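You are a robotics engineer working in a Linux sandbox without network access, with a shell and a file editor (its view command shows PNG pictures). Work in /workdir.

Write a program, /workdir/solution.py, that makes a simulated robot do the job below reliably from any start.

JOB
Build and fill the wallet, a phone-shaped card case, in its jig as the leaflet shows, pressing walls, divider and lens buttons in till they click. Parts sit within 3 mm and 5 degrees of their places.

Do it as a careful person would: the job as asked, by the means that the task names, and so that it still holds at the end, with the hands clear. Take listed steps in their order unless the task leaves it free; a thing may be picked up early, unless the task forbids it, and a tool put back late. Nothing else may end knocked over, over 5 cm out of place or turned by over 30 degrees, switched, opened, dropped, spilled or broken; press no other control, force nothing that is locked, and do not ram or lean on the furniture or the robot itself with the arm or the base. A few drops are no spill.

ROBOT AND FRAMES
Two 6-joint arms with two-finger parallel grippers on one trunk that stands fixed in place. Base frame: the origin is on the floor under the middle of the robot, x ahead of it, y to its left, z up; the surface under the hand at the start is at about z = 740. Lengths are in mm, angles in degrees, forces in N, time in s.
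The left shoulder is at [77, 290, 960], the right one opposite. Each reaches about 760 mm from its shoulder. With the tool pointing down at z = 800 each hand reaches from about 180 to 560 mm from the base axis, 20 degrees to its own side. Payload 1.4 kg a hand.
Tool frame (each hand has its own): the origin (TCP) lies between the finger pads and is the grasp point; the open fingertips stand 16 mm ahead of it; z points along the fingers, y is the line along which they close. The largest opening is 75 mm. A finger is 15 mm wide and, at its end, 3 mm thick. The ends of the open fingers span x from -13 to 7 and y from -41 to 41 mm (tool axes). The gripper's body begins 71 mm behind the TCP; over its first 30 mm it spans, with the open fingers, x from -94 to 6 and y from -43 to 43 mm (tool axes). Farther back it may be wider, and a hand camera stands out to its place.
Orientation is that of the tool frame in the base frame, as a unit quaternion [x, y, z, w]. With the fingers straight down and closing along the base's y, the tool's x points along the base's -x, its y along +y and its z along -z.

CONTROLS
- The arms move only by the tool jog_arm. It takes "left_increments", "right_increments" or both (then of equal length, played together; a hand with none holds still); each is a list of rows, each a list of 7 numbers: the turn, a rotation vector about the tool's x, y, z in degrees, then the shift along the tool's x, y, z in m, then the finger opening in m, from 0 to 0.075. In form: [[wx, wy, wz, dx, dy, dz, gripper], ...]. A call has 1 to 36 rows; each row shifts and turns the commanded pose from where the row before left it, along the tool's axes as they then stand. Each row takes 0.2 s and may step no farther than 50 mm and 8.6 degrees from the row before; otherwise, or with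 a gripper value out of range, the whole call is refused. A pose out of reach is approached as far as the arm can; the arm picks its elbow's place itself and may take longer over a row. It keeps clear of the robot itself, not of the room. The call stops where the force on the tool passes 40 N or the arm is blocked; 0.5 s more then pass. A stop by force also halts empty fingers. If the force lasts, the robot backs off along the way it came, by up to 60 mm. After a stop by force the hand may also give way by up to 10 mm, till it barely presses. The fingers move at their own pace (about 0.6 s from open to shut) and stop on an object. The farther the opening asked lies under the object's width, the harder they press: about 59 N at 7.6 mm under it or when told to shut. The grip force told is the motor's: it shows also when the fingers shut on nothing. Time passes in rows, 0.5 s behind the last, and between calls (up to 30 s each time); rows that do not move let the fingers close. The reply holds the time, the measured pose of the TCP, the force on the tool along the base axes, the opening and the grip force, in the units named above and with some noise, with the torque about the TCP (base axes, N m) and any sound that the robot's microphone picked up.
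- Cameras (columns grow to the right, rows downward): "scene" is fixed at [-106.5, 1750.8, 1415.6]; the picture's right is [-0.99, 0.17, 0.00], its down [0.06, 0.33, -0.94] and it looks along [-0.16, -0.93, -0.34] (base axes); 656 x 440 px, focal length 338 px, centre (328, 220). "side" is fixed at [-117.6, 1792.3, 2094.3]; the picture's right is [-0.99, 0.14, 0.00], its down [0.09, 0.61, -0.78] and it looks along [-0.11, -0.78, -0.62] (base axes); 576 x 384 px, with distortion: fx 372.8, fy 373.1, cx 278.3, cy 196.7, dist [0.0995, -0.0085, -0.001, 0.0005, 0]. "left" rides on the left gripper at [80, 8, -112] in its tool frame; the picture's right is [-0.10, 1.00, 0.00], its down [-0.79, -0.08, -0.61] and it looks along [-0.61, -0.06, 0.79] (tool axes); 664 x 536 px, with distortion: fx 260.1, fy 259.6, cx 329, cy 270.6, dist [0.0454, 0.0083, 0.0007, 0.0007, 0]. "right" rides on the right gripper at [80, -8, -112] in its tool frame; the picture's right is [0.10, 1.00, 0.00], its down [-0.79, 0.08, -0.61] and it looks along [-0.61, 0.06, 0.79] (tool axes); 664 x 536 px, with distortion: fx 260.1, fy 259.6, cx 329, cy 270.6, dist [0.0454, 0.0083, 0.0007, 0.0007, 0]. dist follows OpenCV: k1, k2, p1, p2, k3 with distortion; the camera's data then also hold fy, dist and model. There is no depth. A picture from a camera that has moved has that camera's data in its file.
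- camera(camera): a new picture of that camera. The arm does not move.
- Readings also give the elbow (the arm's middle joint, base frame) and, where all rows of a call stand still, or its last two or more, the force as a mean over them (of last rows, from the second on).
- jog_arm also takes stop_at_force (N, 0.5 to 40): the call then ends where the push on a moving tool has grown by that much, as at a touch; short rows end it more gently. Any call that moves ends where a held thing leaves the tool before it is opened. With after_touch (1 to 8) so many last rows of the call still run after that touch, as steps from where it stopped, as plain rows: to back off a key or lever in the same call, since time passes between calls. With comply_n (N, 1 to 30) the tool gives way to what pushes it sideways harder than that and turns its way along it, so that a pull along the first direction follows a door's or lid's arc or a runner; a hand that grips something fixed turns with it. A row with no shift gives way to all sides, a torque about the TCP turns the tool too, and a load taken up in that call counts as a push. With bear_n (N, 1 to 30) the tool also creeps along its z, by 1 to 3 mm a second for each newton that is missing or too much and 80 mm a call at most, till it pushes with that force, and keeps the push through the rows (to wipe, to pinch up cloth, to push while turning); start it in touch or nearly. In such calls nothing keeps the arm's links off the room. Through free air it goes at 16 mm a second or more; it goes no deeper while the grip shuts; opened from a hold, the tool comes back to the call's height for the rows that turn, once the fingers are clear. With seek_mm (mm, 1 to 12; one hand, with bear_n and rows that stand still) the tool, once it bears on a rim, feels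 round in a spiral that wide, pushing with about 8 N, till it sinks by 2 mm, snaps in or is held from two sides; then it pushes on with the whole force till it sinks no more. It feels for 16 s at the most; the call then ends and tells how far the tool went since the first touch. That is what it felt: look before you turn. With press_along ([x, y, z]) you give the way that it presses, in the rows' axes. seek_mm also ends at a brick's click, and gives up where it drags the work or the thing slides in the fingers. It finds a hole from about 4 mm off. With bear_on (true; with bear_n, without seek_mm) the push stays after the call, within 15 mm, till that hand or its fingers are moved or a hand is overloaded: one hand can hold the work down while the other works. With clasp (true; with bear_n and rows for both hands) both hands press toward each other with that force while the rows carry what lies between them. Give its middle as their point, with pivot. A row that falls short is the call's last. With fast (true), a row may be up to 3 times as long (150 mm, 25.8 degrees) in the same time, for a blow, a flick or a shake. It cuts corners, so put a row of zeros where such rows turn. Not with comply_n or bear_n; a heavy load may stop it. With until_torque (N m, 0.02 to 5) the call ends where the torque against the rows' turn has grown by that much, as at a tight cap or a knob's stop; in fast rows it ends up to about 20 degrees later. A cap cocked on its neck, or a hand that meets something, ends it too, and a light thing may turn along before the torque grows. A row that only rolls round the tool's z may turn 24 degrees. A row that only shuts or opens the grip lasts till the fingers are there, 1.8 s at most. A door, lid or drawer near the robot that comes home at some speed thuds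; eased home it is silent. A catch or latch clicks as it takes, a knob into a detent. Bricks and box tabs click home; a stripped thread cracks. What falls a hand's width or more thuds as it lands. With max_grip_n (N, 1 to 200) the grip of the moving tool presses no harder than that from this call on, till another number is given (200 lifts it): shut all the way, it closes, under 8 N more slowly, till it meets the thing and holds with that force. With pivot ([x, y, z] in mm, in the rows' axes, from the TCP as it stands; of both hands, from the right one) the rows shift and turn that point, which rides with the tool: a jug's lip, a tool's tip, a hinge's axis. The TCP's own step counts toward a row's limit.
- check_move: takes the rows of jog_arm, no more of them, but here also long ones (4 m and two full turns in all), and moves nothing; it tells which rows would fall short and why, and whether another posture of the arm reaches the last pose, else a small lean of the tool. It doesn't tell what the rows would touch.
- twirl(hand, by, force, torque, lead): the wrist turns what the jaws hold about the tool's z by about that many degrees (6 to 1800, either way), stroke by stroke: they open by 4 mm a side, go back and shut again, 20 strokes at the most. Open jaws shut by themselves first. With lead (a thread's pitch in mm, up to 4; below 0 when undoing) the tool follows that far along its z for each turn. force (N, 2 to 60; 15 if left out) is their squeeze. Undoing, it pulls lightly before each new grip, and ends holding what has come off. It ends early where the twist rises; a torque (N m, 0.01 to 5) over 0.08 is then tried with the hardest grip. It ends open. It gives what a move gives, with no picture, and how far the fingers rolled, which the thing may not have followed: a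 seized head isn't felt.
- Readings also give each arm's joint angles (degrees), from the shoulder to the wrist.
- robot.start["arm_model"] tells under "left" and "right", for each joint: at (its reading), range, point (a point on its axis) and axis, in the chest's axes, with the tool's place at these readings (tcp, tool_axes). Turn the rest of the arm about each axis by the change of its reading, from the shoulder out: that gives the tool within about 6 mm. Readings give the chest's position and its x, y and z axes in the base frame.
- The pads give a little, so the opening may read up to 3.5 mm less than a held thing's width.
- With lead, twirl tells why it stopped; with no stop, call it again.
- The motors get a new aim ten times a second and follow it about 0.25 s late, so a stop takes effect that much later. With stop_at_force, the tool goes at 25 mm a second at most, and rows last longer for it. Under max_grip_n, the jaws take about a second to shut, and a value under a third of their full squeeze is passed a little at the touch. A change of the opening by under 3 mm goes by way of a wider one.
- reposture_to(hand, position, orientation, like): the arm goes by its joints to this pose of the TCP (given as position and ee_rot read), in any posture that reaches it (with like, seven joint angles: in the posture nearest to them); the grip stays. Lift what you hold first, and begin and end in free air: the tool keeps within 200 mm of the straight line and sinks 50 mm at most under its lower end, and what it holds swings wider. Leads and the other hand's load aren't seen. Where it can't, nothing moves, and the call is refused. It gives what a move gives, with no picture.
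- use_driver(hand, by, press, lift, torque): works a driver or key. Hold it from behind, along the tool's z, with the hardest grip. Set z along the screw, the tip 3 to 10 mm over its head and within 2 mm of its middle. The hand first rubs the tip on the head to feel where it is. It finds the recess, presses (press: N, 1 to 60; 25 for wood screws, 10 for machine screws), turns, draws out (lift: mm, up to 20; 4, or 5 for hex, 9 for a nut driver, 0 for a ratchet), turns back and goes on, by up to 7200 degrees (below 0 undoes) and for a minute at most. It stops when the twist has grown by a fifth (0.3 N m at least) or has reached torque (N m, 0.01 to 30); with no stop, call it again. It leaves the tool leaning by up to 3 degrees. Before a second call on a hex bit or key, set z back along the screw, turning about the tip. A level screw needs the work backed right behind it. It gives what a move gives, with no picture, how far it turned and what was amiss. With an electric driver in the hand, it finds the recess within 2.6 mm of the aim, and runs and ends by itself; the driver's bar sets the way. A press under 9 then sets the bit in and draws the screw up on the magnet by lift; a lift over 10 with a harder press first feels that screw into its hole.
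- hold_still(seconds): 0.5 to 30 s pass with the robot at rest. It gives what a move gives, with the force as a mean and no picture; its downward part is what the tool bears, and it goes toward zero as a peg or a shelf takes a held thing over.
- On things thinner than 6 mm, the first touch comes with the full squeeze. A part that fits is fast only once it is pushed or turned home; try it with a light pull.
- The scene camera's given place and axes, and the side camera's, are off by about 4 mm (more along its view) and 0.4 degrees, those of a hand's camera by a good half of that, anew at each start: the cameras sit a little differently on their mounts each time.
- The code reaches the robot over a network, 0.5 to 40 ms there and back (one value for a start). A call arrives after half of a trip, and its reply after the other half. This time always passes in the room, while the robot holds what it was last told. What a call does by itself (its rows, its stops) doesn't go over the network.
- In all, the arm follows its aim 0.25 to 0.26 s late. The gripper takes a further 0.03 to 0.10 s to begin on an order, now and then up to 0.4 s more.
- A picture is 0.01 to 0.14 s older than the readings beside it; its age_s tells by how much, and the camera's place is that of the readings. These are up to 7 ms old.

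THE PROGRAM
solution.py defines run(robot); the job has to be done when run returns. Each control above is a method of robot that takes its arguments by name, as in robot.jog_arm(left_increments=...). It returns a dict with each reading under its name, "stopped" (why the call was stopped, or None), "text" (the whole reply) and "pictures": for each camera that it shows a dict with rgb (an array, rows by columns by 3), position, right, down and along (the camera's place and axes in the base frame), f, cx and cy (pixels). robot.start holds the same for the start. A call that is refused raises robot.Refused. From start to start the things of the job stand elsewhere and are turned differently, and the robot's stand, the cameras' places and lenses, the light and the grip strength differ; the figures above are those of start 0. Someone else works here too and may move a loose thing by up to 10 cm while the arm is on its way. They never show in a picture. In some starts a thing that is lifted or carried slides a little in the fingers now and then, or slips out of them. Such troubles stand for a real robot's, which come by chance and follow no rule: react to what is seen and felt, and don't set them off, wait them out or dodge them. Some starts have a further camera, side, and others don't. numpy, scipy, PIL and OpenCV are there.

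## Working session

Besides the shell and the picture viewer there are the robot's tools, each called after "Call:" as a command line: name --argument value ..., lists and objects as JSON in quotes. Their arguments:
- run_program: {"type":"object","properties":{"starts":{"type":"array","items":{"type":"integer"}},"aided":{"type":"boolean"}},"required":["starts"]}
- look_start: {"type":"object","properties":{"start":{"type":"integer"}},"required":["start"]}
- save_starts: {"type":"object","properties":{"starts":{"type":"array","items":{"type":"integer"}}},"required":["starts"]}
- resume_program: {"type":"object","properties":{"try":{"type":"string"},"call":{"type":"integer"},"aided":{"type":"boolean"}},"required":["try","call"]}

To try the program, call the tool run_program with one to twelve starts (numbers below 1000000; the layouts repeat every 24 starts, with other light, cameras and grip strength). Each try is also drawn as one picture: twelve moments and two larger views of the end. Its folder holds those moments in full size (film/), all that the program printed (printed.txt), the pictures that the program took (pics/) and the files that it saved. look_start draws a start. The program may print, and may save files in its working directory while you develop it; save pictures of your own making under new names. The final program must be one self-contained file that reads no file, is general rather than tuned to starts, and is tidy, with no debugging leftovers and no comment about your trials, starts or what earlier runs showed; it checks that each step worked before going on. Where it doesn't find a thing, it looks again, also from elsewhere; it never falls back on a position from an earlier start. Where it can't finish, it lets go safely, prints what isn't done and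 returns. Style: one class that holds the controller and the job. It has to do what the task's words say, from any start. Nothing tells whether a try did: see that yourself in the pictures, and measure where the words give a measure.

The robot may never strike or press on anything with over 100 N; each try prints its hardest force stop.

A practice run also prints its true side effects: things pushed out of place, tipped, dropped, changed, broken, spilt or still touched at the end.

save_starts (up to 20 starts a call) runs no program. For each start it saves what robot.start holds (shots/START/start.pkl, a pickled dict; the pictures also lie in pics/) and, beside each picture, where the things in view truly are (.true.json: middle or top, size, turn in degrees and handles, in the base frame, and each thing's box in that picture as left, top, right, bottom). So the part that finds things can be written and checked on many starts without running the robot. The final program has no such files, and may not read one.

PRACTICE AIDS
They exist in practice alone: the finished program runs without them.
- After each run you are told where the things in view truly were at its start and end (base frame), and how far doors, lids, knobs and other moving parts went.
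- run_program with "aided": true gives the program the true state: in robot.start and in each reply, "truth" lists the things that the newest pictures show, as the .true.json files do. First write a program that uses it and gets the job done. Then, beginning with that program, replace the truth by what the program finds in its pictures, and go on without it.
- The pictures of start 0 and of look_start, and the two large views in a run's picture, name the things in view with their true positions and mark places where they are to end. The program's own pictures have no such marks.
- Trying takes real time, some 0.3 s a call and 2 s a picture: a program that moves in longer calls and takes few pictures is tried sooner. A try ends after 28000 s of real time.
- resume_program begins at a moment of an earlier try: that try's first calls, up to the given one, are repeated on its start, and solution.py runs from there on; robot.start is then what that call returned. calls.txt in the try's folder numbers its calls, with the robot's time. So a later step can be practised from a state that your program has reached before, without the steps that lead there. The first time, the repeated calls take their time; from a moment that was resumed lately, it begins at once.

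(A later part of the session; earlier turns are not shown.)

```bash
cd /workdir; cat src/g_job.py
```

```text
    # ------------------------------------------------------------ touching down

    def height(self, arm, hold, goal):
        return (self.tool(arm) @ hold)[2, 3] - goal[2, 3]

    def land(self, arm, hold, goal, within, newtons, passing=None):
        """Lines a frame on the tool up over a goal, lowers it there and presses. With the shoulder doing that alone,
        the other joints stay stuck and the tool keeps its course. Something that stands beside the goal is passed
        farther out; a wrist joint then steers in. Gives the aim that lifts the tool again."""
        within, point = np.r_[within[:2], 1, 1.5, 1.5, within[2]], hold[:3, 3]
        J, (outward, clear) = self.jacobian(arm, point), passing or (np.zeros(2), 0)
        lift = np.eye(6)[1] / J[2, 1]
        effect = outward @ (J - np.outer(J @ lift, J[2]))[:2]
        joint = 4 if abs(effect[4]) > abs(effect[3]) / 2.2 else 3
        steer = np.eye(6)[joint] / effect[joint] if passing else np.zeros(6)
        swerve = steer * min(0, clear * outward @ (J @ lift)[:2] - 2)

        def landing(move):
            return nudge(self.tool(arm) @ hold, J @ (move - (self.height(arm, hold, goal) + J[2] @ move) * lift))

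        def miss():
            low_or_high = not clear + 2 < self.height(arm, hold, goal) < clear + 13
            return np.abs(offset(inv(goal) @ landing(swerve), np.eye(4)) / within).max() + 9 * low_or_high

        def lined_up():
            q = self.joints(arm, goal @ inv(hold)) - swerve
            over = (arm.q[1] - q[1]) / lift[1]
            return q + lift * (over if clear + 3.5 < over < clear + 11 else clear + 8)

        self.converge(arm, miss, lined_up, point, 20)
        start, raised = arm.aim - np.sign(lift) * FRICTION, arm.aim + np.sign(lift) * (FRICTION + .5)
        if passing:
            low = start - (self.height(arm, hold, goal) - clear + 2) * lift
            self.jog(arm, [start, (start + low) / 2, low, low])
            self.look(arm)
            if not self.sink(arm, hold, shift(z=clear - 1) @ goal, lift):
                return raised
            start, drawn = arm.aim, 0
            for _ in range(4):
                astray = outward @ (landing(np.zeros(6)) - goal)[:2, 3]
                if abs(astray) > .35:
                    way = np.sign(-astray * steer)
                    start, drawn = start - .8 * astray * steer + (way - drawn) * FRICTION, way
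                    self.jog(arm, [start, start])
        low, press = start - self.height(arm, hold, goal) * lift, self.push(arm, newtons, point)
        self.jog(arm, [start, (start + low) / 2, low, low + press / 2, low + press])
        self.sink(arm, hold, shift(z=.6) @ goal, lift)
        return raised

    def sink(self, arm, hold, goal, lift):
        """Lowers the aim step by step till a frame on the tool is down at a goal. False where it stops short of that."""
        heights = [np.inf, np.inf, self.height(arm, hold, goal)]
        while 0 < heights[-1] < heights[-3] - .4 and arm.aim_known:
            self.jog(arm, [arm.aim - 1.4 * lift] * 2)
            heights.append(self.height(arm, hold, goal))
        return heights[-1] < .5

    def press(self, arm, point, clicks):
        """Pushes harder with a point of the tool, by up to 6 N, till more than so many clicks have been heard."""
        for _ in range(3):
            if self.clicks == clicks:
                self.jog(arm, [arm.aim + self.push(arm, 2, point)] * 2)

    def unload(self, arm):
        self.jog(arm, [arm.q + arm.lag] * 2)

    def rise(self, arm, mm=25):
        self.glide(arm, shift(z=mm) @ self.tool(arm), 5)

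    # ------------------------------------------------------------ taking and putting

    def holding(self, arm, width):
        return width - 4 < arm.gap < width + 4 and arm.gap > 1.2

    def ease_shut(self, arm, opening, enough):
        for _ in range(4):
            if arm.gap > enough:
                self.set_opening(arm, opening, max_grip_n=6)

    def close_on(self, arm, part, grasp):
        """Shuts the fingers on a part, slowly. They centre and square it; the rest of its pose stays as it was."""
        part.landmark = part.on_stand = part.examined = False
        self.overview = []
        self.ease_shut(arm, grasp.width - 3, grasp.width + .5)
        if arm.gap < grasp.width - 2:
            return False
        d = offset(inv(self.tool(arm)) @ part.pose @ grasp.grip, grasp.hold @ grasp.grip)
        self.set_opening(arm, 0, max_grip_n=HANDLING[part.kind].grip)
        if not self.holding(arm, grasp.width):
            return False
        arm.held, arm.grasp = part, grasp
        arm.hold = nudge(grasp.hold @ grasp.grip, d * (1, 0, 1, 0, 1, 0)) @ inv(grasp.grip)
        return True

    def respin(self, part, grasp, pose):
        """Of a part's equal poses, takes the one that this grasp at this tool pose means."""
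        part.pose = min((part.pose @ spin for spin in spins(part)), key=lambda T: norm(offset(T, pose @ grasp.hold)[3:]))

    def take(self, part, way):
        """Picks a part up. False where it isn't where it was seen or the fingers miss it."""
        arm, grasp, flat = way.arm, way.grasp, HANDLING[part.kind].flat
        self.respin(part, grasp, way.take.pose)
        relative, arm.opening = inv(part.pose) @ way.take.pose, way.take.opening
        self.rest(self.other(arm))
        if not self.travel(arm, shift(z=18) @ way.take.pose):
            return False
        part.landmark = False
        if not self.confirm(part, self.look(arm)):
            return False
        part.landmark, pose = True, part.pose @ relative
        along, across, deep = min(3, 1 + part.shape.hi[0] / 15), way.take.spare / 5, .6 if flat or part.kind == 'insert' else 1
        self.glide(arm, shift(z=4) @ pose, 5)
        self.look(arm)
        if flat and grasp.grip[2, 3] >= 0:
            tips = grasp.hold @ grasp.grip
            self.land(arm, tips, shift(z=-.3) @ pose @ tips, (along, across, 2), 2)
        else:
            self.settle(arm, pose, (along, across, deep, 2.5, 2.5, 2.5))
        miss = offset(self.tool(arm) @ TIP, pose @ TIP)
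        if norm(miss[:3]) < 5.5 and miss[2] < deep + .5 and norm(miss[3:]) < 6 and self.close_on(arm, part, grasp):
            self.rise(arm, 22)
            return self.measure(arm)
        part.landmark = part.examined = False
        if flat and arm.gap < grasp.width - 2:
            self.rise(arm)
        else:
            self.let_go(arm, way.take.opening)
        return False

    def let_go(self, arm, opening):
        """Opens the fingers, a little at least, and rises. They may overshoot, and catch something on their way back."""
        arm.held = None
        self.set_opening(arm, max(opening, arm.gap + 5))
        if arm.squeeze > 4:
            self.set_opening(arm, arm.gap + 10)
        self.rise(arm)

    def still_held(self, arm):
        if not self.holding(arm, arm.grasp.width):
            part, arm.held = arm.held, None
            self.lose(part)
            self.set_opening(arm, 20)
        return arm.held is not None

    def measure(self, arm, watched=False, doubtful=False):
        """Finds how the part lies in the fingers; False if it is gone. The hand's own camera can't tell a slide along
        its view. If watched, the other hand's camera looks for one; a small one counts only where the hold is doubtful."""
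        part, views = arm.held, []
        if not self.still_held(arm):
            return False
        if watched:
            sights = [unit(self.tool(arm)[:3, 1] * side + (0, 0, .9)) for side in (-1, 1)]
            views = [self.inspect(middle(part), 190, [self.other(arm)], sights)]
        views = [view for view in views if view and view.trust > .4] + [self.look(arm)]
        axes, reaches = frame(R=self.tool(arm)[:3, :3]), (4, 3, 2, 1.5, 1.2, 1.2)
        fit = free = self.refit(part, views[-1:], stiffness(axes, (1.5, .4, .15), (.7, .4, .7)), reaches)
        if len(views) > 1:
            free = self.refit(part, views, stiffness(axes, (1.5, .4, 1.5), (.7, 3, .7)), reaches)
        if free.share < .45:
            free = max([free] + self.slipped(arm, views), key=lambda f: f.share * f.count * (2 if f is free else 1))
        if free.share > .4 and (doubtful or not near(free.pose @ arm.grasp.grip, fit.pose @ arm.grasp.grip, 2.8, 2.5)):
            fit = free
        if fit.share > .4:
            part.pose, arm.hold = fit.pose, inv(self.tool(arm)) @ fit.pose
        self.rest(self.other(arm))
        return self.still_held(arm)

    def slipped(self, arm, views):
        """Fits of the held part from poses to which it may have slid or swung between the pads."""
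        part, tool = arm.held, self.tool(arm)
        belief = stiffness(frame(R=tool[:3, :3]), (4, .6, 3), (1.5, 6, 1.5))
        seeds = [tool @ TIP @ shift(x, 0, z) @ turn(y=swing) @ inv(TIP) @ arm.hold
                 for x, z, swing in itertools.product((-6, 0, 6), (0, 4), (-20, -8, 0, 8, 20))]
        return [fit_shape(part.shape, seed, views, self.things(part), (6, 4, 3, 2, 1.5, 1.2, 1.2), belief) for seed in seeds]

    def hand_over(self, way):
        """Passes the held part to the other hand. Gives the arm that holds it in the end, if any."""
        giver, taker, grasp = way.arm, self.other(way.arm), way.second
        part, taker.opening = giver.held, grasp.width + 14
        self.travel(giver, way.meeting @ inv(giver.hold))
        if not self.measure(giver):
            return None
        self.travel(taker, part.pose @ inv(grasp.hold) @ shift(z=-70))
        for back in (30, 0):
            views = [self.look(giver), self.look(taker)]
            fit = self.refit(part, views, stiffness(frame(R=self.tool(giver)[:3, :3]), (2, .7, 2), (1, 3, 1)))
            if fit.share < .4 or not self.still_held(giver):
                self.rest(taker)
                return giver if giver.held else None
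            part.pose, giver.hold = fit.pose, inv(self.tool(giver)) @ fit.pose
            self.glide(taker, part.pose @ inv(grasp.hold) @ shift(z=-back), 6)
        self.look(taker)
        self.settle(taker, part.pose @ inv(grasp.hold), np.array((1.2, 1.2, 1.2, 2, 2, 2)))
        giver.held = None
        if not self.close_on(taker, part, grasp):
            giver.held, taker.opening = part, grasp.width + 14
            giver, taker = taker, giver
        self.set_opening(giver, giver.gap + 14)
        self.glide(giver, self.tool(giver) @ shift(z=-60))
        self.rest(giver)
        return taker

    def fingers_below(self, arm):
        """How far the fingers reach below the held part's underside."""
        return max(0, -apply(inv(arm.hold), hand_points(arm.gap))[:, 2].min())

    def lower_in(self, arm, goal):
        """Lowers the held part into its seat at this goal, and clicks it in if it is made for that. False where it
        meets the rim; it is then lifted again."""
        part, handling, clicks = arm.held, HANDLING[arm.held.kind], self.clicks
        above = self.land(arm, arm.hold, goal @ shift(z=handling.lead), handling.aim, handling.push, squeeze_past(part))
        if self.clicks == clicks:
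            self.follow(part.host, [self.look(arm)])
        miss = misplaced(part, seat_of(part))
        aside, sunk = np.abs(miss[:2]).max(), handling.lead - miss[2]
        if handling.clicks:
            if aside < min(.8 + sunk, 2.5):
                self.press(arm, arm.hold[:3, 3], clicks)
            good = self.clicks > clicks and sunk > -1.5
        else:
            good = aside < 2 and sunk > 1.4 if part.kind == 'insert' else aside < 1 and abs(miss[5]) < .7
        self.jog(arm, [arm.q + arm.lag if good else above] * 2)
        return good

    def hover_over(self, arm, goal):
        """Holds a thin part just over its seat at this goal, with the fingers clear of everything."""
        handling = HANDLING[arm.held.kind]
        pose = shift(z=handling.lead + self.fingers_below(arm)) @ goal @ inv(arm.hold)
        return self.settle(arm, pose, np.r_[handling.aim[:2], 1.5, 2.5, 2.5, handling.aim[2]], arm.hold, 40, arm.held.host)

    def put(self, arm, put):
        """Puts the held part in its seat. False where it doesn't go in; it is then still held, unless it was lost."""
        part, handling = arm.held, HANDLING[arm.held.kind]
        spin = inv(seat_of(part)) @ put.goal
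        self.travel(arm, shift(z=handling.lead + 14) @ put.goal @ inv(arm.hold))
        for attempt, aside in enumerate(SEARCH):
            if not (self.measure(arm, True, attempt > 0) if attempt % 4 == 0 else self.still_held(arm)):
                return False
            if attempt == 0:
                self.follow(part.host, [self.look(arm)])
            goal = seat_of(part) @ spin
            if handling.flat:
                good = self.hover_over(arm, goal)
            else:
                good = self.lower_in(arm, goal if part.kind == 'cover' else goal @ shift(*aside))
            if good and self.still_held(arm):
                self.let_go(arm, put.opening)
                part.pose = seat_of(part) @ spin
                return True
        self.rise(arm, 15)
        return False

    def set_down(self, arm, put):
        """Sets the held part down on a free spot."""
        part = arm.held
        self.travel(arm, shift(z=14) @ put.goal @ inv(arm.hold))
        if self.measure(arm):
            self.land(arm, arm.hold, shift(z=self.fingers_below(arm)) @ put.goal, (3, 3, 5), 1)
            self.unload(arm)
            self.let_go(arm, put.opening)
            part.pose = put.goal

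    def lay_aside(self, arm):
        """Sets the held part down wherever that is easiest."""
        part, grasp = arm.held, Record(hold=arm.hold, width=arm.grasp.width)
        put = self.best_putting(part, grasp, self.puttings(part, arm, grasp, self.spots(part)))
        if put.cost < np.inf:
            self.set_down(arm, put)
        else:
            self.let_go(arm, arm.gap + 10)

    def touch(self, part, grips, opening, within, newtons):
        """Sets the fingertips down in the handiest of these grips. Gives the arm, and the grip in its tool's frame."""
        options = []
        for arm, grip, tilt in itertools.product(self.arms, grips, (0, -7.5, 7.5, 15, 22.5, 30)):
            pose = grip @ leaning(tilt)
            cramped = self.room(apply(shift(z=1) @ pose, hand_points(opening)), self.things(part)) < 0
            options.append((awkward(pose) + self.strain(arm, pose) + (tilt / 15) ** 2 + 20 * cramped, arm, grip, pose))
        _, arm, grip, pose = min(options, key=lambda option: option[0])
        arm.opening, tips = opening, inv(pose) @ grip
        self.rest(self.other(arm))
        self.travel(arm, shift(z=12) @ pose)
        self.look(arm)
        self.land(arm, tips, grip, within, newtons)
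        return arm, tips

    def rub(self, part, stroke):
        """Presses lightly on a part with shut fingertips and draws it by a stroke (x, y)."""
        top = apply(part.pose, (0, 0, 4 if part.kind == 'cover' else part.shape.hi[2]))
        arm, tips = self.touch(part, [shift(*top) @ turn(z=angle) for angle in range(0, 360, 45)], 0., (2, 2, 5), 1.5)
        J = self.jacobian(arm, tips[:3, 3])
        move = np.linalg.solve(J, np.r_[stroke, 0, 0, 0, 0])
        move += np.degrees(unit(stroke) @ J[:2]) * 1.2 / 1000 / SPRING + np.tanh(move / .05) * FRICTION / 2
        self.jog(arm, [arm.aim + share * move for share in (.4, .6, .8, 1, 1)])
        self.unload(arm)
        self.rise(arm)

    def tuck(self, part, miss, axis):
        """Closes the fingers across a pocket along one of its axes, so that one of them pushes a sim or the pin off
        the rim, and the other stays clear."""
        width, centre = (part.shape.hi - part.shape.lo)[axis], np.r_[miss[:2] / 2, POCKET]
        centre[axis] = (part.shape.hi + part.shape.lo)[axis] / 2 - 1.5 * np.sign(miss[axis])
        grips = [seat_of(part) @ shift(*centre) @ turn(z=90 * (axis - 1) + flip) for flip in (0, 180)]
        arm, _ = self.touch(part, grips, width + 2 * abs(miss[axis]) + 5.5, (1.5, .45, 1.5), 1)
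        self.ease_shut(arm, width + 2, width + 2.4)
        if arm.squeeze > 3:
            self.unload(arm)
            self.let_go(arm, 0)
        else:
            self.rise(arm)

    def covered(self):
        return self.cover.pose is not None and near(self.cover.pose, seat_of(self.cover), 9, 9)

    def press_home(self, part, firmly):
        """Presses on a part that should be clicked in; on the cover, where that lies over it."""
        covered, clicks = self.covered() and part.kind != 'lens', self.clicks
        top = np.r_[part.pose[:2, 3], self.cover.pose[2, 3] + 4 if covered else part.pose[2, 3] + part.shape.hi[2]]
        turns = range(0, 360, 45 if covered or part.kind == 'lens' else 180)
        arm, tips = self.touch(part, [shift(*top) @ turn(z=heading(part.pose) + angle) for angle in turns], 0., (2, 1, 5), 2)
        if firmly:
            self.press(arm, tips[:3, 3], clicks)
        self.unload(arm)
        self.rise(arm)

    # ------------------------------------------------------------ the job

    def sight(self, part):
        """How far a part that was let go is off its seat; None where it isn't near. A small part's tilt shows only
        from low down."""
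        part.landmark, place = False, middle(part)
        if part.kind in ('sim', 'pin'):
            views = [self.inspect(place, 160, sights=[unit(side * np.array(way) + (0, 0, .55)) for side in (-1, 1)])
                     for way in ((0, 0, 0), (1, 0, 0), (0, 1, 0))]
            views, free = [view for view in views if view and view.trust > .4], ((2, 2, .6), (6, 6, 3))
            self.last_views = views
        else:
            views, free = self.close_ups(place, 220 if part is self.cover else 160), ((2, 2, 1), 3)
        self.follow(part.host, views)
        seeds = [seat_of(part) @ shift(x, y) for x, y in ((0, 0), (3, 3), (-3, 3), (3, -3), (-3, -3))]
        fit = max((fit_shape(part.shape, seed, views, self.things(part), REACHES, stiffness(seed, *free)) for seed in seeds),
                  key=lambda f: f.share * f.count ** .25)
        if fit.share < .45:
            self.lose(part)
            return None
        part.pose = fit.pose
        return misplaced(part, seat_of(part))

    def seated(self, part, patience):
        """Checks by sight that a loose-fitting part sits in its seat, and moves it there if it is close."""
        (mm, degrees), small, tucked = HANDLING[part.kind].fit, part.kind in ('sim', 'pin'), np.zeros(2)
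        for attempt in range(6):
            if part is self.cover:
                self.secure()
            miss = self.sight(part)
            if miss is None or norm(miss[:3]) > (4.5 if small else 9):
                return False
            signs = on_rim(part, miss) - min(.3 * tucked.sum() + .15 * patience, 1)
            if norm(miss[:3]) < mm and norm(miss[3:]) < degrees and not (small and signs.max() > -.5):
                part.pose = seat_of(part) @ shift(*miss[:2]) @ turn(z=miss[5])
                return True
            if attempt == 5 or not (small or part.kind in ('card', 'cover')):
                break
            if small:
                axis = (signs - tucked / 2).argmax()
                tucked[axis] += 1
                self.tuck(part, miss, axis)
            else:
                self.rub(part, -seat_of(part)[:2, :2] @ miss[:2])
        return False

    def secure(self, thorough=False):
        """A clicked part pops loose at a light knock from the side. For each pop, the parts are pressed till one clicks
        again; where none does, they are looked at, and one that is out of its seat is to be put in anew. Two pops may
        be heard as one, so a thorough round presses all parts."""
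        fast = [part for part in self.parts if part.done and HANDLING[part.kind].clicks]
        for attempt, part in itertools.product(range(5), sorted(fast[::-1], key=lambda part: part.kind == 'lens')):
            self.clicks = min(self.clicks, self.pops + sum(other.done for other in fast))
            if self.clicks - self.pops == sum(other.done for other in fast) and not (thorough and attempt == 0):
                return
            if attempt == 2 and (part.kind == 'lens' or not self.covered()):
                part.done = part.landmark = self.seated(part, 0)
            elif part.done and not (self.covered() and part.name == 'divider'):
                self.press_home(part, attempt % 2)

    def park(self, part):
        if self.examine(part):
            way = self.plan_parking(part)
            if way.cost == np.inf:
                part.examined = False
            elif self.take(part, way):
                self.set_down(way.arm, way.put)

    def install(self, part):
        for attempt in range(10):
            if not self.examine(part):
                return False
            way = self.plan_to_seat(part)
            if way.cost == np.inf:
                self.park(part)
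            elif way.take.blockers + way.put.blockers:
                self.park((way.take.blockers + way.put.blockers)[0])
            elif self.take(part, way):
                arm = self.hand_over(way) if way.second else way.arm
                if arm and (arm is not way.arm) == bool(way.second) and self.put(arm, way.put):
                    part.done = part.landmark = HANDLING[part.kind].clicks or self.seated(part, attempt)
                    if part.done:
                        return True
                elif arm and arm.held:
                    self.lay_aside(arm)
        return False

    def prepare(self):
        if not all(self.find_board(arm) for arm in self.arms):
            return False
        for arm in self.arms:
            self.calibrate(arm)
        self.take_stock()
        return True

    def review(self):
        """Before the cover goes on and at the end: makes sure of all that is in so far and can still be seen."""
        if self.pops > self.reviewed_pops:
            self.secure(thorough=True)
        self.reviewed_pops = self.pops
        for part in self.parts:
            if part.done and (part.kind == 'cover' or part.kind in ('sim', 'pin') and not self.cover.done):
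                part.done = part.landmark = self.seated(part, 4)

    def build(self):
        """Puts the parts in, in the leaflet's order."""
        for _ in range(2 * len(self.parts)):
            if all(part.done for part in self.parts) or next(p for p in self.parts if not p.done) is self.cover:
                self.review()
            waiting = [part for part in self.parts if not part.done]
            if not waiting or not self.install(waiting[0]):
                return
            self.secure()

    def withdraw(self):
        for arm in sorted(self.arms, key=lambda arm: arm.held is None):
            if arm.held:
                self.lay_aside(arm)
            self.rest(arm)

    def work(self):
        """Does the job, and tells what is left of it."""
        try:
            if self.prepare():
                self.build()
        except self.robot.Refused as refusal:
            print('A move was refused:', refusal)
            for arm in self.arms:
                self.forget_aim(arm)
        self.withdraw()
        missing = [part.name for part in self.parts if not part.done]
        missing += ['a part that popped loose'] * (self.clicks - self.pops < sum(HANDLING[p.kind].clicks and p.done for p in self.parts))
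        print('Not done: ' + ', '.join(missing) if missing else 'The wallet is built and filled.')
```

```bash
cd /workdir; cat src/a_geom.py src/b_parts.py
```

```text
"""Builds and fills the card case wallet with two soft arms.

Lengths are in mm and angles in degrees. Poses are 4 x 4 matrices. Unless a name says
otherwise they are in the board's frame: x along the parts board toward its cards, y across
it toward the leaflet, z the height over the floor.

The joint readings are some degrees off, so the hand cameras do the measuring: each picture
is located by the edges of the board, and each part by its own edges in those pictures.
"""
import itertools
from types import SimpleNamespace as Record

import cv2
import numpy as np
from scipy.optimize import linprog
from scipy.spatial.distance import cdist
from scipy.spatial.transform import Rotation


# ---------------------------------------------------------------- poses

def rot(v):
    return cv2.Rodrigues(np.radians(np.asarray(v, float)))[0]


def rotvec(T):
    return np.degrees(cv2.Rodrigues(np.ascontiguousarray(T[:3, :3]))[0].ravel())


def frame(p=(0, 0, 0), R=np.eye(3)):
    T = np.eye(4)
    T[:3, :3], T[:3, 3] = R, p
    return T


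def shift(x=0, y=0, z=0):
    return frame((x, y, z))


def turn(x=0, y=0, z=0):
    return frame(R=rot((x, y, z)))


def inv(T):
    return frame(-T[:3, :3].T @ T[:3, 3], T[:3, :3].T)


def apply(T, points):
    return np.asarray(points, float) @ T[:3, :3].T + T[:3, 3]


def norm(v):
    return np.linalg.norm(v, axis=-1)


def unit(v):
    return v / (norm(v)[..., None] + 1e-12)


def nudge(T, d):
    """T shifted by d[:3] and turned about its own origin by d[3:], both in the outer axes."""
    return frame(T[:3, 3] + d[:3], rot(d[3:]) @ T[:3, :3])


def offset(T, T0):
    """The nudge that takes T0 to T."""
    return np.r_[T[:3, 3] - T0[:3, 3], rotvec(T[:3, :3] @ T0[:3, :3].T)]


def near(T, T0, mm, degrees):
    d = offset(T, T0)
    return norm(d[:3]) <= mm and norm(d[3:]) <= degrees


def lean(T):
    """The angle between a pose's z and the vertical."""
    return np.degrees(np.arccos(np.clip(T[2, 2], -1, 1)))


def heading(T):
    return np.degrees(np.arctan2(T[1, 0] - T[0, 1], T[0, 0] + T[1, 1]))


# ---------------------------------------------------------------- shapes

def arc(x, y, r, start, end, n=5):
    a = np.radians(np.linspace(start, end, n + 1))
    return np.c_[x + r * np.cos(a), y + r * np.sin(a)]


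def box(x, y, w, h, r=0, n=5):
    """A rectangle about (x, y); r rounds its corners in n steps."""
    corners = enumerate(((1, -1), (1, 1), (-1, 1), (-1, -1)))
    return np.vstack([arc(x + i * (w / 2 - r), y + j * (h / 2 - r), r, 90 * k - 90, 90 * k, n if r else 0)
                      for k, (i, j) in corners])


def notched(x, y, w, h, cut, side=1):
    """A rectangle with one corner cut off."""
    w, h = w / 2, h / 2
    return np.array([(w, -h), (w, h - cut), (w - cut, h), (-w, h), (-w, -h)]) * (1, side) + (x, y)


def disc(x, y, r):
    return arc(x, y, r, 0, 360, 20)[:-1]


def make_shape(*layers, pitch=2.0):
    """A rigid thing of layers (outlines, bottom, top, colour), with points along all its edges."""
    shape = Record(layers=[])
    points, along = [], []
    for rings, z0, z1, colour in layers:
        start = np.vstack(rings)
        run = np.vstack([np.roll(r, -1, 0) - r for r in rings])
        before = np.vstack([r - np.roll(r, 1, 0) for r in rings])
        shape.layers.append(Record(start=start, run=run, colour=np.array(colour, float),
                                   lo=np.r_[start.min(0), z0], hi=np.r_[start.max(0), z1]))
        for p, d, b in zip(start, run, before):
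            n = norm(d) / pitch
            n = max(1, round(min(n, 20 + n / 3)))
            for z in (z0, z1) if z1 - z0 > 1.2 else (z1,):
                points += [(*(p + d * (i + .5) / n), z) for i in range(n)]
                along += [(*unit(d), 0)] * n
            if z1 - z0 > 2 and unit(d) @ unit(b) < .8:
                n = max(1, round((z1 - z0) / pitch))
                points += [(*p, z0 + (z1 - z0) * (i + .5) / n) for i in range(n)]
                along += [(0, 0, 1)] * n
    shape.points, shape.along = np.array(points), np.array(along, float)
    shape.lo = np.min([layer.lo for layer in shape.layers], 0)
    shape.hi = np.max([layer.hi for layer in shape.layers], 0)
    return shape


def cast(shape, origin, rays, depth):
    """Shortens depth to where each ray meets the shape; gives those rays' mask, colours and normals."""
    hit, colours, normals = np.zeros(len(rays), bool), np.zeros_like(rays), np.zeros_like(rays)
    per = 1 / np.where(np.abs(rays) < 1e-9, 1e-9, rays)

    def crossing(bounds, k):
        a, b = (bounds.lo - origin - .01) * per[k], (bounds.hi - origin + .01) * per[k]
        enter, leave = np.minimum(a, b).max(1), np.maximum(a, b).min(1)
        return k[(enter <= leave) & (enter < depth[k]) & (leave > 0)]

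    some = crossing(shape, np.arange(len(rays)))
    for layer in shape.layers if len(some) else ():
        k = crossing(layer, some)
        if not len(k):
            continue
        d, e, w = rays[k], layer.run, layer.start - origin[:2]
        across = d[:, :1] * e[:, 1] - d[:, 1:2] * e[:, 0]
        across[np.abs(across) < 1e-12] = 1e-12
        side = (w[:, 0] * e[:, 1] - w[:, 1] * e[:, 0]) / across
        share = (w[:, 0] * d[:, 1:2] - w[:, 1] * d[:, :1]) / across
        on = (share >= 0) & (share < 1)
        cap = (np.where(d[:, 2] < 0, layer.hi[2], layer.lo[2]) - origin[2]) * per[k, 2]
        cap[((on & (side > cap[:, None])).sum(1) % 2 == 0) | (cap <= 0)] = np.inf
        z = origin[2] + side * d[:, 2:]
        side = np.where(on & (z >= layer.lo[2]) & (z <= layer.hi[2]) & (side > 0), side, np.inf)
        facing = np.c_[unit(e[side.argmin(1)])[:, ::-1] * (1, -1), np.zeros(len(k))]
        facing[cap <= side.min(1)] = (0, 0, 1)
        facing *= -np.sign((facing * d).sum(1))[:, None]
        first = np.minimum(cap, side.min(1))
        nearer = first < depth[k]
        k = k[nearer]
        depth[k], colours[k], normals[k], hit[k] = first[nearer], layer.colour, facing[nearer], True
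    return hit, colours, normals


def clearance(shape, points, limit=15.):
    """How far each point lies outside the shape (below 0: inside), up to limit."""
    out = np.full(len(points), limit)
    some = np.flatnonzero(((points > shape.lo - limit) & (points < shape.hi + limit)).all(1))
    for layer in shape.layers if len(some) else ():
        k = some[((points[some] > layer.lo - limit) & (points[some] < layer.hi + limit)).all(1)]
        if not len(k):
            continue
        w, e = points[k, None, :2] - layer.start, layer.run
        share = np.clip((w * e).sum(2) / (e * e).sum(1), 0, 1)
        flat = norm(w - share[..., None] * e).min(1)
        spans = (w[..., 1] < 0) != (w[..., 1] < e[:, 1])
        left = (e[:, 0] * w[..., 1] > e[:, 1] * w[..., 0]) == (e[:, 1] > 0)
        flat[(spans & left).sum(1) % 2 == 1] *= -1
        high = np.maximum(layer.lo[2] - points[k, 2], points[k, 2] - layer.hi[2])
        apart = np.where((flat > 0) & (high > 0), np.hypot(flat, high), np.maximum(flat, high))
        out[k] = np.minimum(out[k], apart)
    return out



# ---------------------------------------------------------------- the kit

TABLE, GREY, DARK, WHITE = (48, 47, 53), (80, 80, 88), (57, 58, 62), (200, 202, 205)
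TABLE_Z, BOARD_Z, BACK_Z, STAND_Z = 740., 749., 753.4, 756.
TABLE_EDGE = -222.
WALL, WALL_HEIGHT, DIVIDER_HEIGHT, TAB, TAB_HEIGHT, POCKET, LIP = 4.4, 7.8, 6, 2.4, 2.4, 1.3, 1.6
OUTLINE = box(0, 0, 162.2, 76.2, 11)


def board_shape():
    corner = np.array([(89.6, 46.6), (59, 46.6), (59, 38.3), (81.3, 38.3), (81.3, 16), (89.6, 16)])
    racks = [[box(-205.2, y, 115.2, 10.5), box(-237.2, y, 20.5, 3.1), box(-173.2, y, 20.5, 3.1)] for y in (92, 52)]
    racks += [[box(-205.2, 12, 69.1, 10.5), box(-205.2, 12, 22.5, 3.1)],
              [box(-245.3, -68, 30.6, 79)], [box(-175.2, -68, 30.6, 79)]]
    return make_shape(([box(0, 0, 619.4, 248.4)], TABLE_Z, BOARD_Z, GREY),
                      *[([corner * sides], BOARD_Z, 752.5, DARK) for sides in itertools.product((-1, 1), repeat=2)],
                      *[(rings, BOARD_Z, 754, DARK) for rings in racks],
                      *[([box(150.1, y, 18.1, 18.1), box(150.1, y, 12, 12)], BOARD_Z, 754, (125, 125, 130))
                        for y in (-30, -85)])


def back_shape():
    slots = [box(x, y, 20.5, 3.1) for x in (-32, 32) for y in (-34.3, 34.3)]
    slots += [box(-77.3, 0, 3.1, 32.4), box(77.3, 15, 3.1, 12.4), box(77.3, -15, 3.1, 12.4), box(31, 0, 3.1, 22.5)]
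    return make_shape(([OUTLINE, *slots, notched(54, 0, 36.7, 58.7, 7.2)], 750.8, BACK_Z, WHITE),
                      ([box(54, 0, 40, 62)], 750.7, 750.8, (166, 167, 175)),
                      ([OUTLINE], BOARD_Z, 750.7, (128, 129, 137)))


def insert_shape():
    outline = notched(0, 0, 36.1, 58.1, 7.2)
    pin = np.array([(-14.7, -25.3), (.7, -25.3), (.7, -21.25), (14.5, -21.25), (14.5, -17.95), (.7, -17.95),
                    (.7, -13.9), (-14.7, -13.9)])
    return make_shape(([outline, box(-1.5, 17, 26.4, 16.4), box(-1.5, -2.05, 26.4, 16.4), pin], 4.7, 6, (206, 202, 184)),
                      ([box(0, -1, 32, 53)], 4.6, 4.7, (90, 86, 78)), ([outline], 0, 4.6, (206, 202, 184)))


def sim_shape(colour):
    return make_shape(([notched(0, 0, 25, 15, 3, -1)], 0, .8, colour), ([box(-4.1, 0, 10, 9.2, 1, 1)], .8, .85, (170, 135, 55)))


def pin_shape():
    return make_shape(([box(0, 0, 14, 10, 2.5, 3)], 0, 2.4, (195, 122, 75)), ([box(13, 0, 12, 1.2)], .6, 1.7, (180, 180, 185)))


def card_shape(colour):
    stripes = [box(x, 0, 5.3, 53.6) @ np.array([(1, 0), (.353, 1)]) for x in (-24, 24)]
    return make_shape(([box(0, 0, 85.6, 54, 3, 3)], 0, .8, colour), (stripes, .8, .85, WHITE))


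def cover_shape():
    holes = [disc(56, y, 5.8) for y in (-12, 12)]
    return make_shape(([OUTLINE], LIP, 4, (72, 92, 142)), ([box(56, 0, 26, 54, 7, 1), *holes], 4, 10, (188, 191, 199)),
                      (holes, 4, 4.05, (56, 64, 94)), ([box(0, 0, 148, 62)], 0, LIP, (56, 64, 94)))


def strip_shape(length, height, tabs):
    return make_shape(([box(0, 0, length, WALL)], 0, height, WHITE),
                      ([box(x, 0, size, TAB) for x, size in tabs], -TAB_HEIGHT, 0, WHITE))


def end_wall_shape(colour, tabs, shelf=0):
    """Along x like a strip, with its arms toward +y."""
    w, r, t = 36.55, 9.2, WALL
    ring = np.vstack([(w, 22.3), (w - t, 22.3), arc(w - r, r - t / 2, r - t, 0, -90, 3),
                      arc(r - w, r - t / 2, r - t, -90, -180, 3), (t - w, 22.3), (-w, 22.3),
                      arc(r - w, r - t / 2, r, 180, 270, 3), arc(w - r, r - t / 2, r, 270, 360, 3)])
    layers = [([ring], 0, WALL_HEIGHT, colour), ([box(x, 0, size, TAB) for x, size in tabs], -TAB_HEIGHT, 0, colour)]
    if shelf:
        layers.append(([box(0, (shelf + t / 2) / 2, 2 * (w - t), shelf - t / 2)], 0, 5.7, colour))
    return make_shape(*layers)


def lens_shape():
    return make_shape(([disc(0, 0, 5.7)], 7, 7.05, (42, 58, 105)), ([disc(0, 0, 8.45)], 0, 7, (60, 59, 63)),
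                      ([disc(0, 0, 5.3)], -4, 0, WHITE))


def leaflet_shape():
    return make_shape(([box(0, 150, 480, 320)], -20, 8, WHITE), pitch=20)


def make_parts(back):
    """The parts in the leaflet's order, each with its seat, its stand on the board, and the part that the seat is on."""
    def part(name, kind, shape, seat, stand=None, host=back):
        pose = None if stand is None else shift(*stand[:2], STAND_Z) @ turn(z=stand[2])
        return Record(name=name, kind=kind, shape=shape, seat=seat, host=host, pose=pose, on_stand=bool(stand),
                      landmark=bool(stand), examined=False, last_place=None, not_at=[], done=False)

    long_wall, lens = strip_shape(109, WALL_HEIGHT, ((-32, 19.8), (32, 19.8))), lens_shape()
    insert = part('insert', 'insert', insert_shape(), shift(53.8, 0, 750.8), (0, 84, 90))
    cover = part('cover', 'cover', cover_shape(), shift(0, 0, BACK_Z + WALL_HEIGHT - LIP), (203, 80, 0))
    return [insert,
            part('red sim', 'sim', sim_shape((170, 82, 70)), insert.seat @ shift(-1.5, 17, 4.7), (-55, -88, 0), insert),
            part('green sim', 'sim', sim_shape((78, 135, 92)), insert.seat @ shift(-1.5, -2.05, 4.7), (0, -88, 0), insert),
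            part('eject pin', 'pin', pin_shape(), insert.seat @ shift(-7, -19.6, 4.7), (51.4, -88, 0), insert),
            part('divider', 'strip', strip_shape(63, DIVIDER_HEIGHT, ((0, 21.8),)), shift(31, 0, BACK_Z) @ turn(z=90)),
            part('far long wall', 'strip', long_wall, shift(0, 34.3, BACK_Z)),
            part('near long wall', 'strip', long_wall, shift(0, -34.3, BACK_Z)),
            part('grey end wall', 'end', end_wall_shape((128, 129, 137), ((0, 31.7),), 14.3),
                 shift(-77.3, 0, BACK_Z) @ turn(z=-90)),
            part('white end wall', 'end', end_wall_shape(WHITE, ((-15, 11.7), (15, 11.7))),
                 shift(77.3, 0, BACK_Z) @ turn(z=90)),
            part('yellow card', 'card', card_shape((208, 180, 80)), shift(-17, 0, BACK_Z), (250, -92, 0)),
            part('purple card', 'card', card_shape((112, 78, 148)), shift(-17, 0, BACK_Z + .8), (250, -12, 0)),
            cover,
            part('far lens', 'lens', lens, cover.seat @ shift(56, 12, 10), host=cover),
            part('near lens', 'lens', lens, cover.seat @ shift(56, -12, 10), host=cover)]
```

```bash
cd /workdir; cat src/c_vision.py src/d_grasp.py
```

```text
# ---------------------------------------------------------------- pictures

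REACHES = (5, 3.5, 2.5, 1.8, 1.3, 1.2)    # how many pixels an edge is sought from its place, round by round


def make_view(picture):
    """A picture with its lens; read is where the joints put the camera, pose where it truly is."""
    rgb = picture['rgb']
    axes = np.array([picture['right'], picture['down'], picture['along']]).T
    read = frame(picture['position'], Rotation.from_matrix(axes).as_matrix())
    lens = np.array([[picture['f'], 0, picture['cx']], [0, picture.get('fy', picture['f']), picture['cy']], [0, 0, 1]])
    return Record(rgb=rgb, image=cv2.GaussianBlur(rgb.astype(np.float32), (0, 0), .6), lens=lens,
                  dist=np.array(picture.get('dist', np.zeros(5)), float), size=np.array(rgb.shape[1::-1]),
                  hidden=np.zeros(rgb.shape[:2], np.uint8), read=read, pose=read, trust=0.)


def project(view, points, pose=None):
    q = apply(inv(view.pose if pose is None else pose), points)
    z = np.maximum(q[..., 2], 1e-3)
    x, y = np.clip(q[..., 0] / z, -2, 2), np.clip(q[..., 1] / z, -2, 2)
    k1, k2, p1, p2, k3 = view.dist
    r = x * x + y * y
    gain = np.maximum(1 + r * (k1 + r * (k2 + r * k3)), .7)
    x, y = x * gain + 2 * p1 * x * y + p2 * (r + 2 * x * x), y * gain + p1 * (r + 2 * y * y) + 2 * p2 * x * y
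    return np.stack([x * view.lens[0, 0] + view.lens[0, 2], y * view.lens[1, 1] + view.lens[1, 2]], -1)


def rays_at(view, pixels):
    q = cv2.undistortPoints(np.asarray(pixels, float).reshape(-1, 1, 2), view.lens, view.dist).reshape(-1, 2)
    return unit(np.c_[q, np.ones(len(q))] @ view.pose[:3, :3].T)


def on_plane(view, pixels, z):
    rays, origin = rays_at(view, pixels), view.pose[:3, 3]
    return origin + rays * ((z - origin[2]) / np.minimum(rays[:, 2], -1e-3))[:, None]


def sample(image, pixels):
    """The image at a two-dimensional array of pixels."""
    return cv2.remap(image, pixels.astype(np.float32), None, cv2.INTER_CUBIC, borderMode=cv2.BORDER_REPLICATE)


def hide_hand(view, camera, gap, own):
    """Marks what a hand covers; camera is the view's pose in that hand's frame."""
    hulls = [(np.array(hull) + (0, gap / 2, 0)) * (1, side, 1) for side, hull in itertools.product((-1, 1), FINGER)]
    if own:
        view.hidden[int(project(view, np.array((6., 0, -56)), camera)[1]):] = 1
    else:
        hulls += [BODY_POINTS[:48], BODY_POINTS[48:]]
    for hull in hulls:
        hull = hull[apply(inv(camera), hull)[:, 2] > 15]
        if len(hull) > 2:
            outline = cv2.convexHull(project(view, hull, camera).round().astype(np.int32))
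            cv2.fillConvexPoly(view.hidden, outline, 1)
            cv2.polylines(view.hidden, [outline], True, 1, 4 if own else 7)


def shows(view, pixels):
    q = np.clip(pixels.round().astype(int), 0, view.size - 1)
    return ((pixels > 4) & (pixels < view.size - 5)).all(-1) & (view.hidden[q[..., 1], q[..., 0]] == 0)


def trace(origin, rays, things):
    """For each ray: how far it gets, the colour that it should show, and the index of the thing that it meets."""
    depth, colour, who = np.full(len(rays), 1e6), np.tile(np.array(TABLE, float), (len(rays), 1)), np.full(len(rays), -1)
    for i, thing in enumerate(things):
        hit, colours, normals = cast(thing.shape, apply(inv(thing.pose), origin), rays @ thing.pose[:3, :3], depth)
        light = .55 + .45 * np.clip(normals[hit] @ thing.pose[2, :3], -.3, 1)
        colour[hit], who[hit] = colours[hit] * light[:, None], i
    return depth, colour, who


def edge_normals(view, points, along, pixels):
    return unit(project(view, points + .2 * along) - pixels)[:, ::-1] * (1, -1)


def visible_edges(view, thing, others):
    """The thing's edge points that the view should show (own frame), and the colour step across each."""
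    points = apply(thing.pose, thing.shape.points)
    pixels = project(view, points)
    k = np.flatnonzero(shows(view, pixels))
    step = np.zeros((0, 3))
    if len(k):
        across = .35 * edge_normals(view, points[k], thing.shape.along[k] @ thing.pose[:3, :3].T, pixels[k])
        rays = rays_at(view, np.vstack([pixels[k] + across, pixels[k] - across]))
        depth, colour, who = trace(view.pose[:3, 3], rays, [thing] + [t for t in others if t is not thing])
        far, step = norm(points[k] - view.pose[:3, 3]), colour[:len(k)] - colour[len(k):]
        good = (depth.reshape(2, -1).min(0) > far * .995 - 1.2) & (who.reshape(2, -1) == 0).any(0)
        good &= norm(step) > 12
        k, step = k[good], step[good]
    return Record(points=thing.shape.points[k], along=thing.shape.along[k], step=step)


def match_edges(view, points, along, step, reach):
    """Looks across each edge point for its colour step. Gives the miss in pixels, the step's strength,
    and the pixels that the point moves across its edge for each mm along x, y and z."""
    pixels = project(view, points)
    across = edge_normals(view, points, along, pixels)
    at = np.arange(-np.ceil(reach) - 1.5, np.ceil(reach) + 1.6, .5)
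    line, aside = pixels[:, None] + at[:, None] * across[:, None], .8 * (across[:, ::-1] * (1, -1))[:, None]
    profile = sum(sample(view.image, line + i * aside) for i in (-1, 0, 1)) / 3
    profile = np.einsum('nkc,nc->nk', profile, unit(step))
    slope = profile[:, 2:] - profile[:, :-2]
    before, here, after, at = slope[:, :-2], slope[:, 1:-1], slope[:, 2:], at[2:-2]
    merit = np.minimum(here, .25 * norm(step)[:, None] + .2 * here) * np.exp(-.5 * (at / reach) ** 2)
    merit *= (here >= before) & (here >= after) & (here > 0)
    best = np.arange(len(points)), merit.argmax(1)
    found = merit[best] > 0
    miss = at[best[1]] + .25 * (before - after)[best] / np.minimum((before - 2 * here + after)[best], -1e-6)
    moves = np.stack([((project(view, points + .05 * e) - pixels) * across).sum(1) / .05 for e in np.eye(3)], 1)
    return miss * found, here[best] * found, moves


def stiffness(pose, mm, degrees):
    """The weight of a belief that a pose holds to so many mm and degrees, along and about its own axes."""
    axes = np.kron(np.eye(2), pose[:3, :3])
    return axes @ np.diag(np.r_[np.broadcast_to(mm, 3), np.broadcast_to(degrees, 3)] ** -2.) @ axes.T


def solve_edges(levers, miss, strength, moves, reach, belief, wish):
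    """The nudge that best closes the misses, drawn toward wish by belief; and how well each point then fits."""
    J = np.c_[moves, np.radians(np.cross(levers, moves))]
    d, clear = np.zeros(6), np.clip(strength / 12, 0, 1) ** 2
    for r in (1.8 * reach, 1.2 * reach, .85 * reach):
        w = clear * np.clip(1 - ((miss - J @ d) / r) ** 2, 0, 1) ** 2
        weight = J.T @ (J * w[:, None]) + belief
        d = np.linalg.solve(weight, J.T @ (w * miss) + belief @ wish)
    return d, np.clip(strength / 8, 0, 1) * np.exp(-.5 * ((miss - J @ d) / .6) ** 2), weight


def locate_camera(view, pose, guess, marks, things, reaches, belief):
    """Moves the camera from pose till the marks' edges fit. The result's trust tells how many of them do."""
    view = Record(**{**vars(view), 'pose': pose, 'trust': 0., 'weight': belief})
    for i, reach in enumerate(reaches):
        if i in (0, len(reaches) - 2):
            seen = [(t.pose, visible_edges(view, t, things)) for t in marks]
            points = np.vstack([apply(T, e.points) for T, e in seen])
            along = np.vstack([e.along @ T[:3, :3].T for T, e in seen])
            step = np.vstack([e.step for _, e in seen])
        if len(points) < 30:
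            return view
        miss, strength, moves = match_edges(view, points, along, step, reach)
        d, fits, view.weight = solve_edges(points - view.pose[:3, 3], miss, strength, -moves, reach,
                                           belief, offset(guess, view.pose))
        view.pose = nudge(view.pose, d)
    view.trust = np.average(fits, weights=np.minimum(norm(step), 100))
    return view


def fit_shape(shape, pose, views, others, reaches, belief, load=()):
    """Moves a shape from pose, with the things that it bears, till the edges fit the views. The result's share tells
    how many of them do."""
    thing, borne = Record(shape=shape, pose=pose, share=0., count=0), []
    for view, part in itertools.product(views, load):
        edges, T = visible_edges(view, part, [thing, *others]), inv(pose) @ part.pose
        borne.append((view, Record(points=apply(T, edges.points), along=edges.along @ T[:3, :3].T, step=edges.step)))
    for i, reach in enumerate(reaches):
        if i % 3 == 0 or i == len(reaches) - 1:
            seen = [(v, visible_edges(v, thing, others)) for v in views] + borne
            seen = [(v, e) for v, e in seen if len(e.points)]
        if not seen:
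            thing.share = 0.
            return thing
        R = thing.pose[:3, :3]
        found = [match_edges(v, apply(thing.pose, e.points), e.along @ R.T, e.step, reach) for v, e in seen]
        levers = np.vstack([e.points for _, e in seen]) @ R.T
        d, fits, _ = solve_edges(levers, *map(np.concatenate, zip(*found)), reach, belief, offset(pose, thing.pose))
        thing.pose = nudge(thing.pose, d)
    thing.share = np.average(fits, weights=np.minimum(norm(np.vstack([e.step for _, e in seen])), 100))
    thing.count = fits.sum()
    return thing


def search_camera(view, start, guess, spread, marks, things):
    """Locates the camera about a guess with this spread, beginning at start and, where the spread is wide, round it."""
    values, axes = np.linalg.eigh(spread)
    steps, view = (axes * np.sqrt(values)).T, Record(**{**vars(view), 'pose': guess})
    probes = on_plane(view, view.size * [(.25, .15), (.75, .15), (.25, .45), (.75, .45)], BOARD_Z)
    probes = guess[:3, 3] + unit(probes - guess[:3, 3]) * np.minimum(norm(probes - guess[:3, 3]), 500)[:, None]
    swing = np.array([(project(view, probes, nudge(guess, d)) - project(view, probes)).ravel() for d in steps]) / 2
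    mix, pixels, _ = np.linalg.svd(swing, full_matrices=False)
    first = np.clip(2.5 * norm(pixels), 2.5, 18)
    reaches = (*np.geomspace(first, 1.2, int(2 + 2.4 * np.log(first))), 1.2)
    beginnings = [np.zeros(6)]
    for size, step in zip(pixels[:3], mix.T @ steps):
        beginnings += [i * step for i in (-1.2, 1.2) if size > 4]
    best = None
    for d in beginnings:
        found = locate_camera(view, nudge(start, d), guess, marks, things, reaches, np.linalg.inv(spread))
        best = found if best is None or found.trust > best.trust else best
        if best.trust > .65:
            break
    return best


# ---------------------------------------------------------------- grasps

SAFE_Z = 795.
SEARCH = ((0, 0), (0, 0), (0, -1), (0, 0), (1.2, 0), (-1.2, 0), (0, 1), (2, 0), (-2, 0), (0, 0), (1, -1.5), (-1, 1.5))

# For each kind of part: the grip in N; how high over its seat it first meets the rim; the push that takes it in;
# how well it is lined up (mm along and across, degrees); and how well it must sit in the end (mm, degrees).
HANDLING = {kind: Record(grip=grip, lead=lead, push=push, aim=np.array(aim), fit=fit,
                         clicks=kind in ('strip', 'end', 'lens'), flat=kind in ('pin', 'sim', 'card'))
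            for kind, grip, lead, push, aim, fit in (
                ('insert', 30, 2.6, 2.5, (.7, .7, .7), (1.6, 2.5)), ('pin', 18, POCKET + 2.5, 0, (.45, .35, 1.5), (1.6, 6)),
                ('sim', 18, POCKET + 2.5, 0, (.45, .35, 1), (1.6, 5)), ('strip', 50, 2.4, 3, (.8, .7, .5), (2.2, 3.5)),
                ('end', 50, 2.4, 3, (.8, .7, .8), (2.2, 3.5)), ('card', 20, 10.5, 0, (1, 1, 1), (2.2, 3.5)),
                ('cover', 50, LIP + .5, 1, (.6, .6, .4), (1.8, 2)), ('lens', 35, 4, 3, (.7, .7, 10), (2.2, 4.5)))}


def spins(part):
    """The turns that leave a part as it was."""
    return [turn(z=angle) for angle in range(0, 360, {'strip': 180, 'lens': 15}.get(part.kind, 360))]


def pinches(part):
    """Where the fingertips may hold a part, as (grip, width, cost). The grip is a frame at the fingers' ends, with
    y along their closing and z back toward the hand."""
    depths = ((-1.3, 0), (.1, 6)) if part.on_stand else ((.1, 6),)
    if part.kind == 'insert':
        found = [(shift(0, y, 2.3) @ turn(z=90), 36.1, abs(y) / 8) for y in (-16, -8, 0, 8)] + [(shift(-2, 0, 2.3), 58.1, .5)]
    elif part.kind == 'pin':
        found = [(shift(z=z / 2), 10, cost) for z, cost in depths]
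    elif part.kind == 'sim':
        found = [(shift(z=z) @ turn(z=angle), width, cost + angle / 20) for z, cost in depths for angle, width in ((0, 15), (90, 25))]
    elif part.kind == 'card':
        found = [(shift(x, 0, z), 54, cost + abs(x) / 8) for z, cost in depths for x in (-15, 0, 15)]
    elif part.kind == 'cover':
        found = [(shift(56, 0, 5.5) @ turn(z=90), 26, 0), (shift(56, 0, 5.5), 54, 1)]
    elif part.kind == 'lens':
        found = [(shift(z=2), 16.9, 0)]
    else:
        half, inner = part.shape.hi[0], 14.3 if 'grey' in part.name else WALL / 2
        found = [(shift(x, (inner - WALL / 2) / 2, z), inner + WALL / 2, (x / 14) ** 2 + z / 2)
                 for x in np.arange(-40, 41, 8) if abs(x) < half - 12 for z in (2.2, part.shape.hi[2] / 2 + .1)]
        if part.kind == 'strip':
            top = part.shape.hi[2]
            found += [(shift(x, 0, top / 2) @ turn(x=90) @ shift(z=.7 - WALL / 2), top, abs(x) / 30)
                      for x in ((-48, -14, 14, 48) if half > 50 else (-24, -18, 18, 24))]
    both_ways = part.kind not in ('strip', 'lens')
    return [(grip @ turn(z=flip), width, cost) for grip, width, cost in found
            for flip in (0, 180) if not flip or both_ways or abs(grip[2, 2]) < .5]


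def leaning(tilt):
    """The tool's pose in a grip; tilt leans the hand toward its camera. The fingers' lowest corner is level with the grip."""
    x, sin, cos = (PAD - 3) * np.tanh(tilt / 12), np.sin(np.radians(tilt)), np.cos(np.radians(tilt))
    return shift(z=3 * cos + PAD * abs(sin) - x * sin) @ turn(y=-tilt) @ DOWN @ shift(-x, 0, 3 - FINGER_END)


def grasps(part):
    """All ways to hold a part; hold is its pose in the tool's frame."""
    tilts = np.arange(-90, 91, 7.5) if part.kind == 'lens' else np.arange(-37.5, 46, 7.5)
    return [Record(grip=grip, hand=leaning(tilt), hold=inv(grip @ leaning(tilt)), width=width, cost=cost)
            for grip, width, cost in pinches(part) for tilt in tilts]


def twists(part):
    """How far the fingers may be askew on a loose part, which then turns to fit them; the cost of that, and how much
    wider it makes the part."""
    turns = [(0, 0)]
    if part.kind in ('strip', 'end') and not part.done:
        turns += [(-12, 0), (12, 0), (-24, 0), (24, 0), (0, -15), (0, 15), (-15, -15), (-15, 15), (15, -15), (15, 15)]
    return [(shift(z=2) @ turn(x=roll) @ turn(z=yaw) @ shift(z=-2), (roll / 10) ** 2 + (yaw / 6) ** 2, abs(roll) / 10 + abs(yaw) / 4)
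            for roll, yaw in turns]


def awkward(pose):
    """How unwelcome a tool pose's lean is."""
    tilt, roll = np.degrees(np.arcsin(np.clip((-pose[2, 0], pose[2, 1]), -1, 1)))
    return np.inf if pose[2, 2] > -.55 else (tilt / 20) ** 2 + (roll / 15) ** 2


def middle(part):
    return apply(part.pose, (part.shape.lo + part.shape.hi) / 2)


def seat_of(part):
    """Where a part belongs, given where the part that bears it truly sits."""
    return part.host.pose @ inv(part.host.seat) @ part.seat if part.host.done else part.seat


def misplaced(part, goal):
    """The nudge, in the goal's axes, from there to the part; a turn that leaves it as it was doesn't count."""
    d = min((offset(inv(goal) @ part.pose @ spin, np.eye(4)) for spin in spins(part)), key=lambda d: abs(d[5]))
    return d * (1, 1, 1, 1, 1, part.kind != 'lens')


def on_rim(part, miss):
    """For each axis of its pocket, how much speaks for a sim or the pin lying on the rim: it is then high, tilted
    and off the middle."""
    high = miss[2] - (.2 if part.kind == 'pin' else .55)
    return 4 * high + (np.abs(miss[[4, 3]]) - 1.75) / 3 + np.abs(miss[:2]) - .75 + (0, .05 * abs(miss[5]))


def squeeze_past(part):
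    """A wall passes those before it with hardly any room. Gives the way outward from them, and how high it then
    still is over its slot."""
    top = WALL_HEIGHT if part.kind == 'end' else DIVIDER_HEIGHT
    return (unit(part.seat[:2, 3]), top - TAB_HEIGHT) if 'wall' in part.name else None


def heights(points, things):
    """The height of the topmost surface at these places."""
    above = np.array((0, 0, 1e6))
    rays = unit(np.c_[points[:, :2], np.full(len(points), BOARD_Z)] - above)
    depth = np.full(len(rays), 1e7)
    for thing in things:
        cast(thing.shape, apply(inv(thing.pose), above), rays @ thing.pose[:3, :3], depth)
    return np.maximum(above[2] + depth * rays[:, 2], TABLE_Z)


def resting(shape, pose, things, freedom=(.5, .5)):
    """The pose let down on the things below it; it may tip about its level x and y by freedom radians."""
    centre, skin = (shape.lo + shape.hi) / 2, shape.points
    skin = np.vstack([skin, skin * (1, 1, 0)]) if shape.hi[2] < 1.2 else skin
    for _ in range(2):
        points, mid = apply(pose, skin), apply(pose, centre)
        axes = rot((0, 0, np.degrees(np.arctan2(pose[1, 0], pose[0, 0]))))
        x, y, _ = ((points - mid) @ axes).T
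        best = linprog((1, 0, 0), -np.c_[np.ones(len(x)), y, -x], points[:, 2] - heights(points, things),
                       bounds=[(None, None)] + [(-f / 2, f / 2) for f in freedom]).x
        pose = nudge(pose @ shift(*centre), np.r_[0, 0, best[0], axes @ np.degrees((*best[1:], 0))]) @ shift(*-centre)
    return pose


def apart(a, b):
    """The least distance between two sets of points."""
    return cdist(a, b).min()
```

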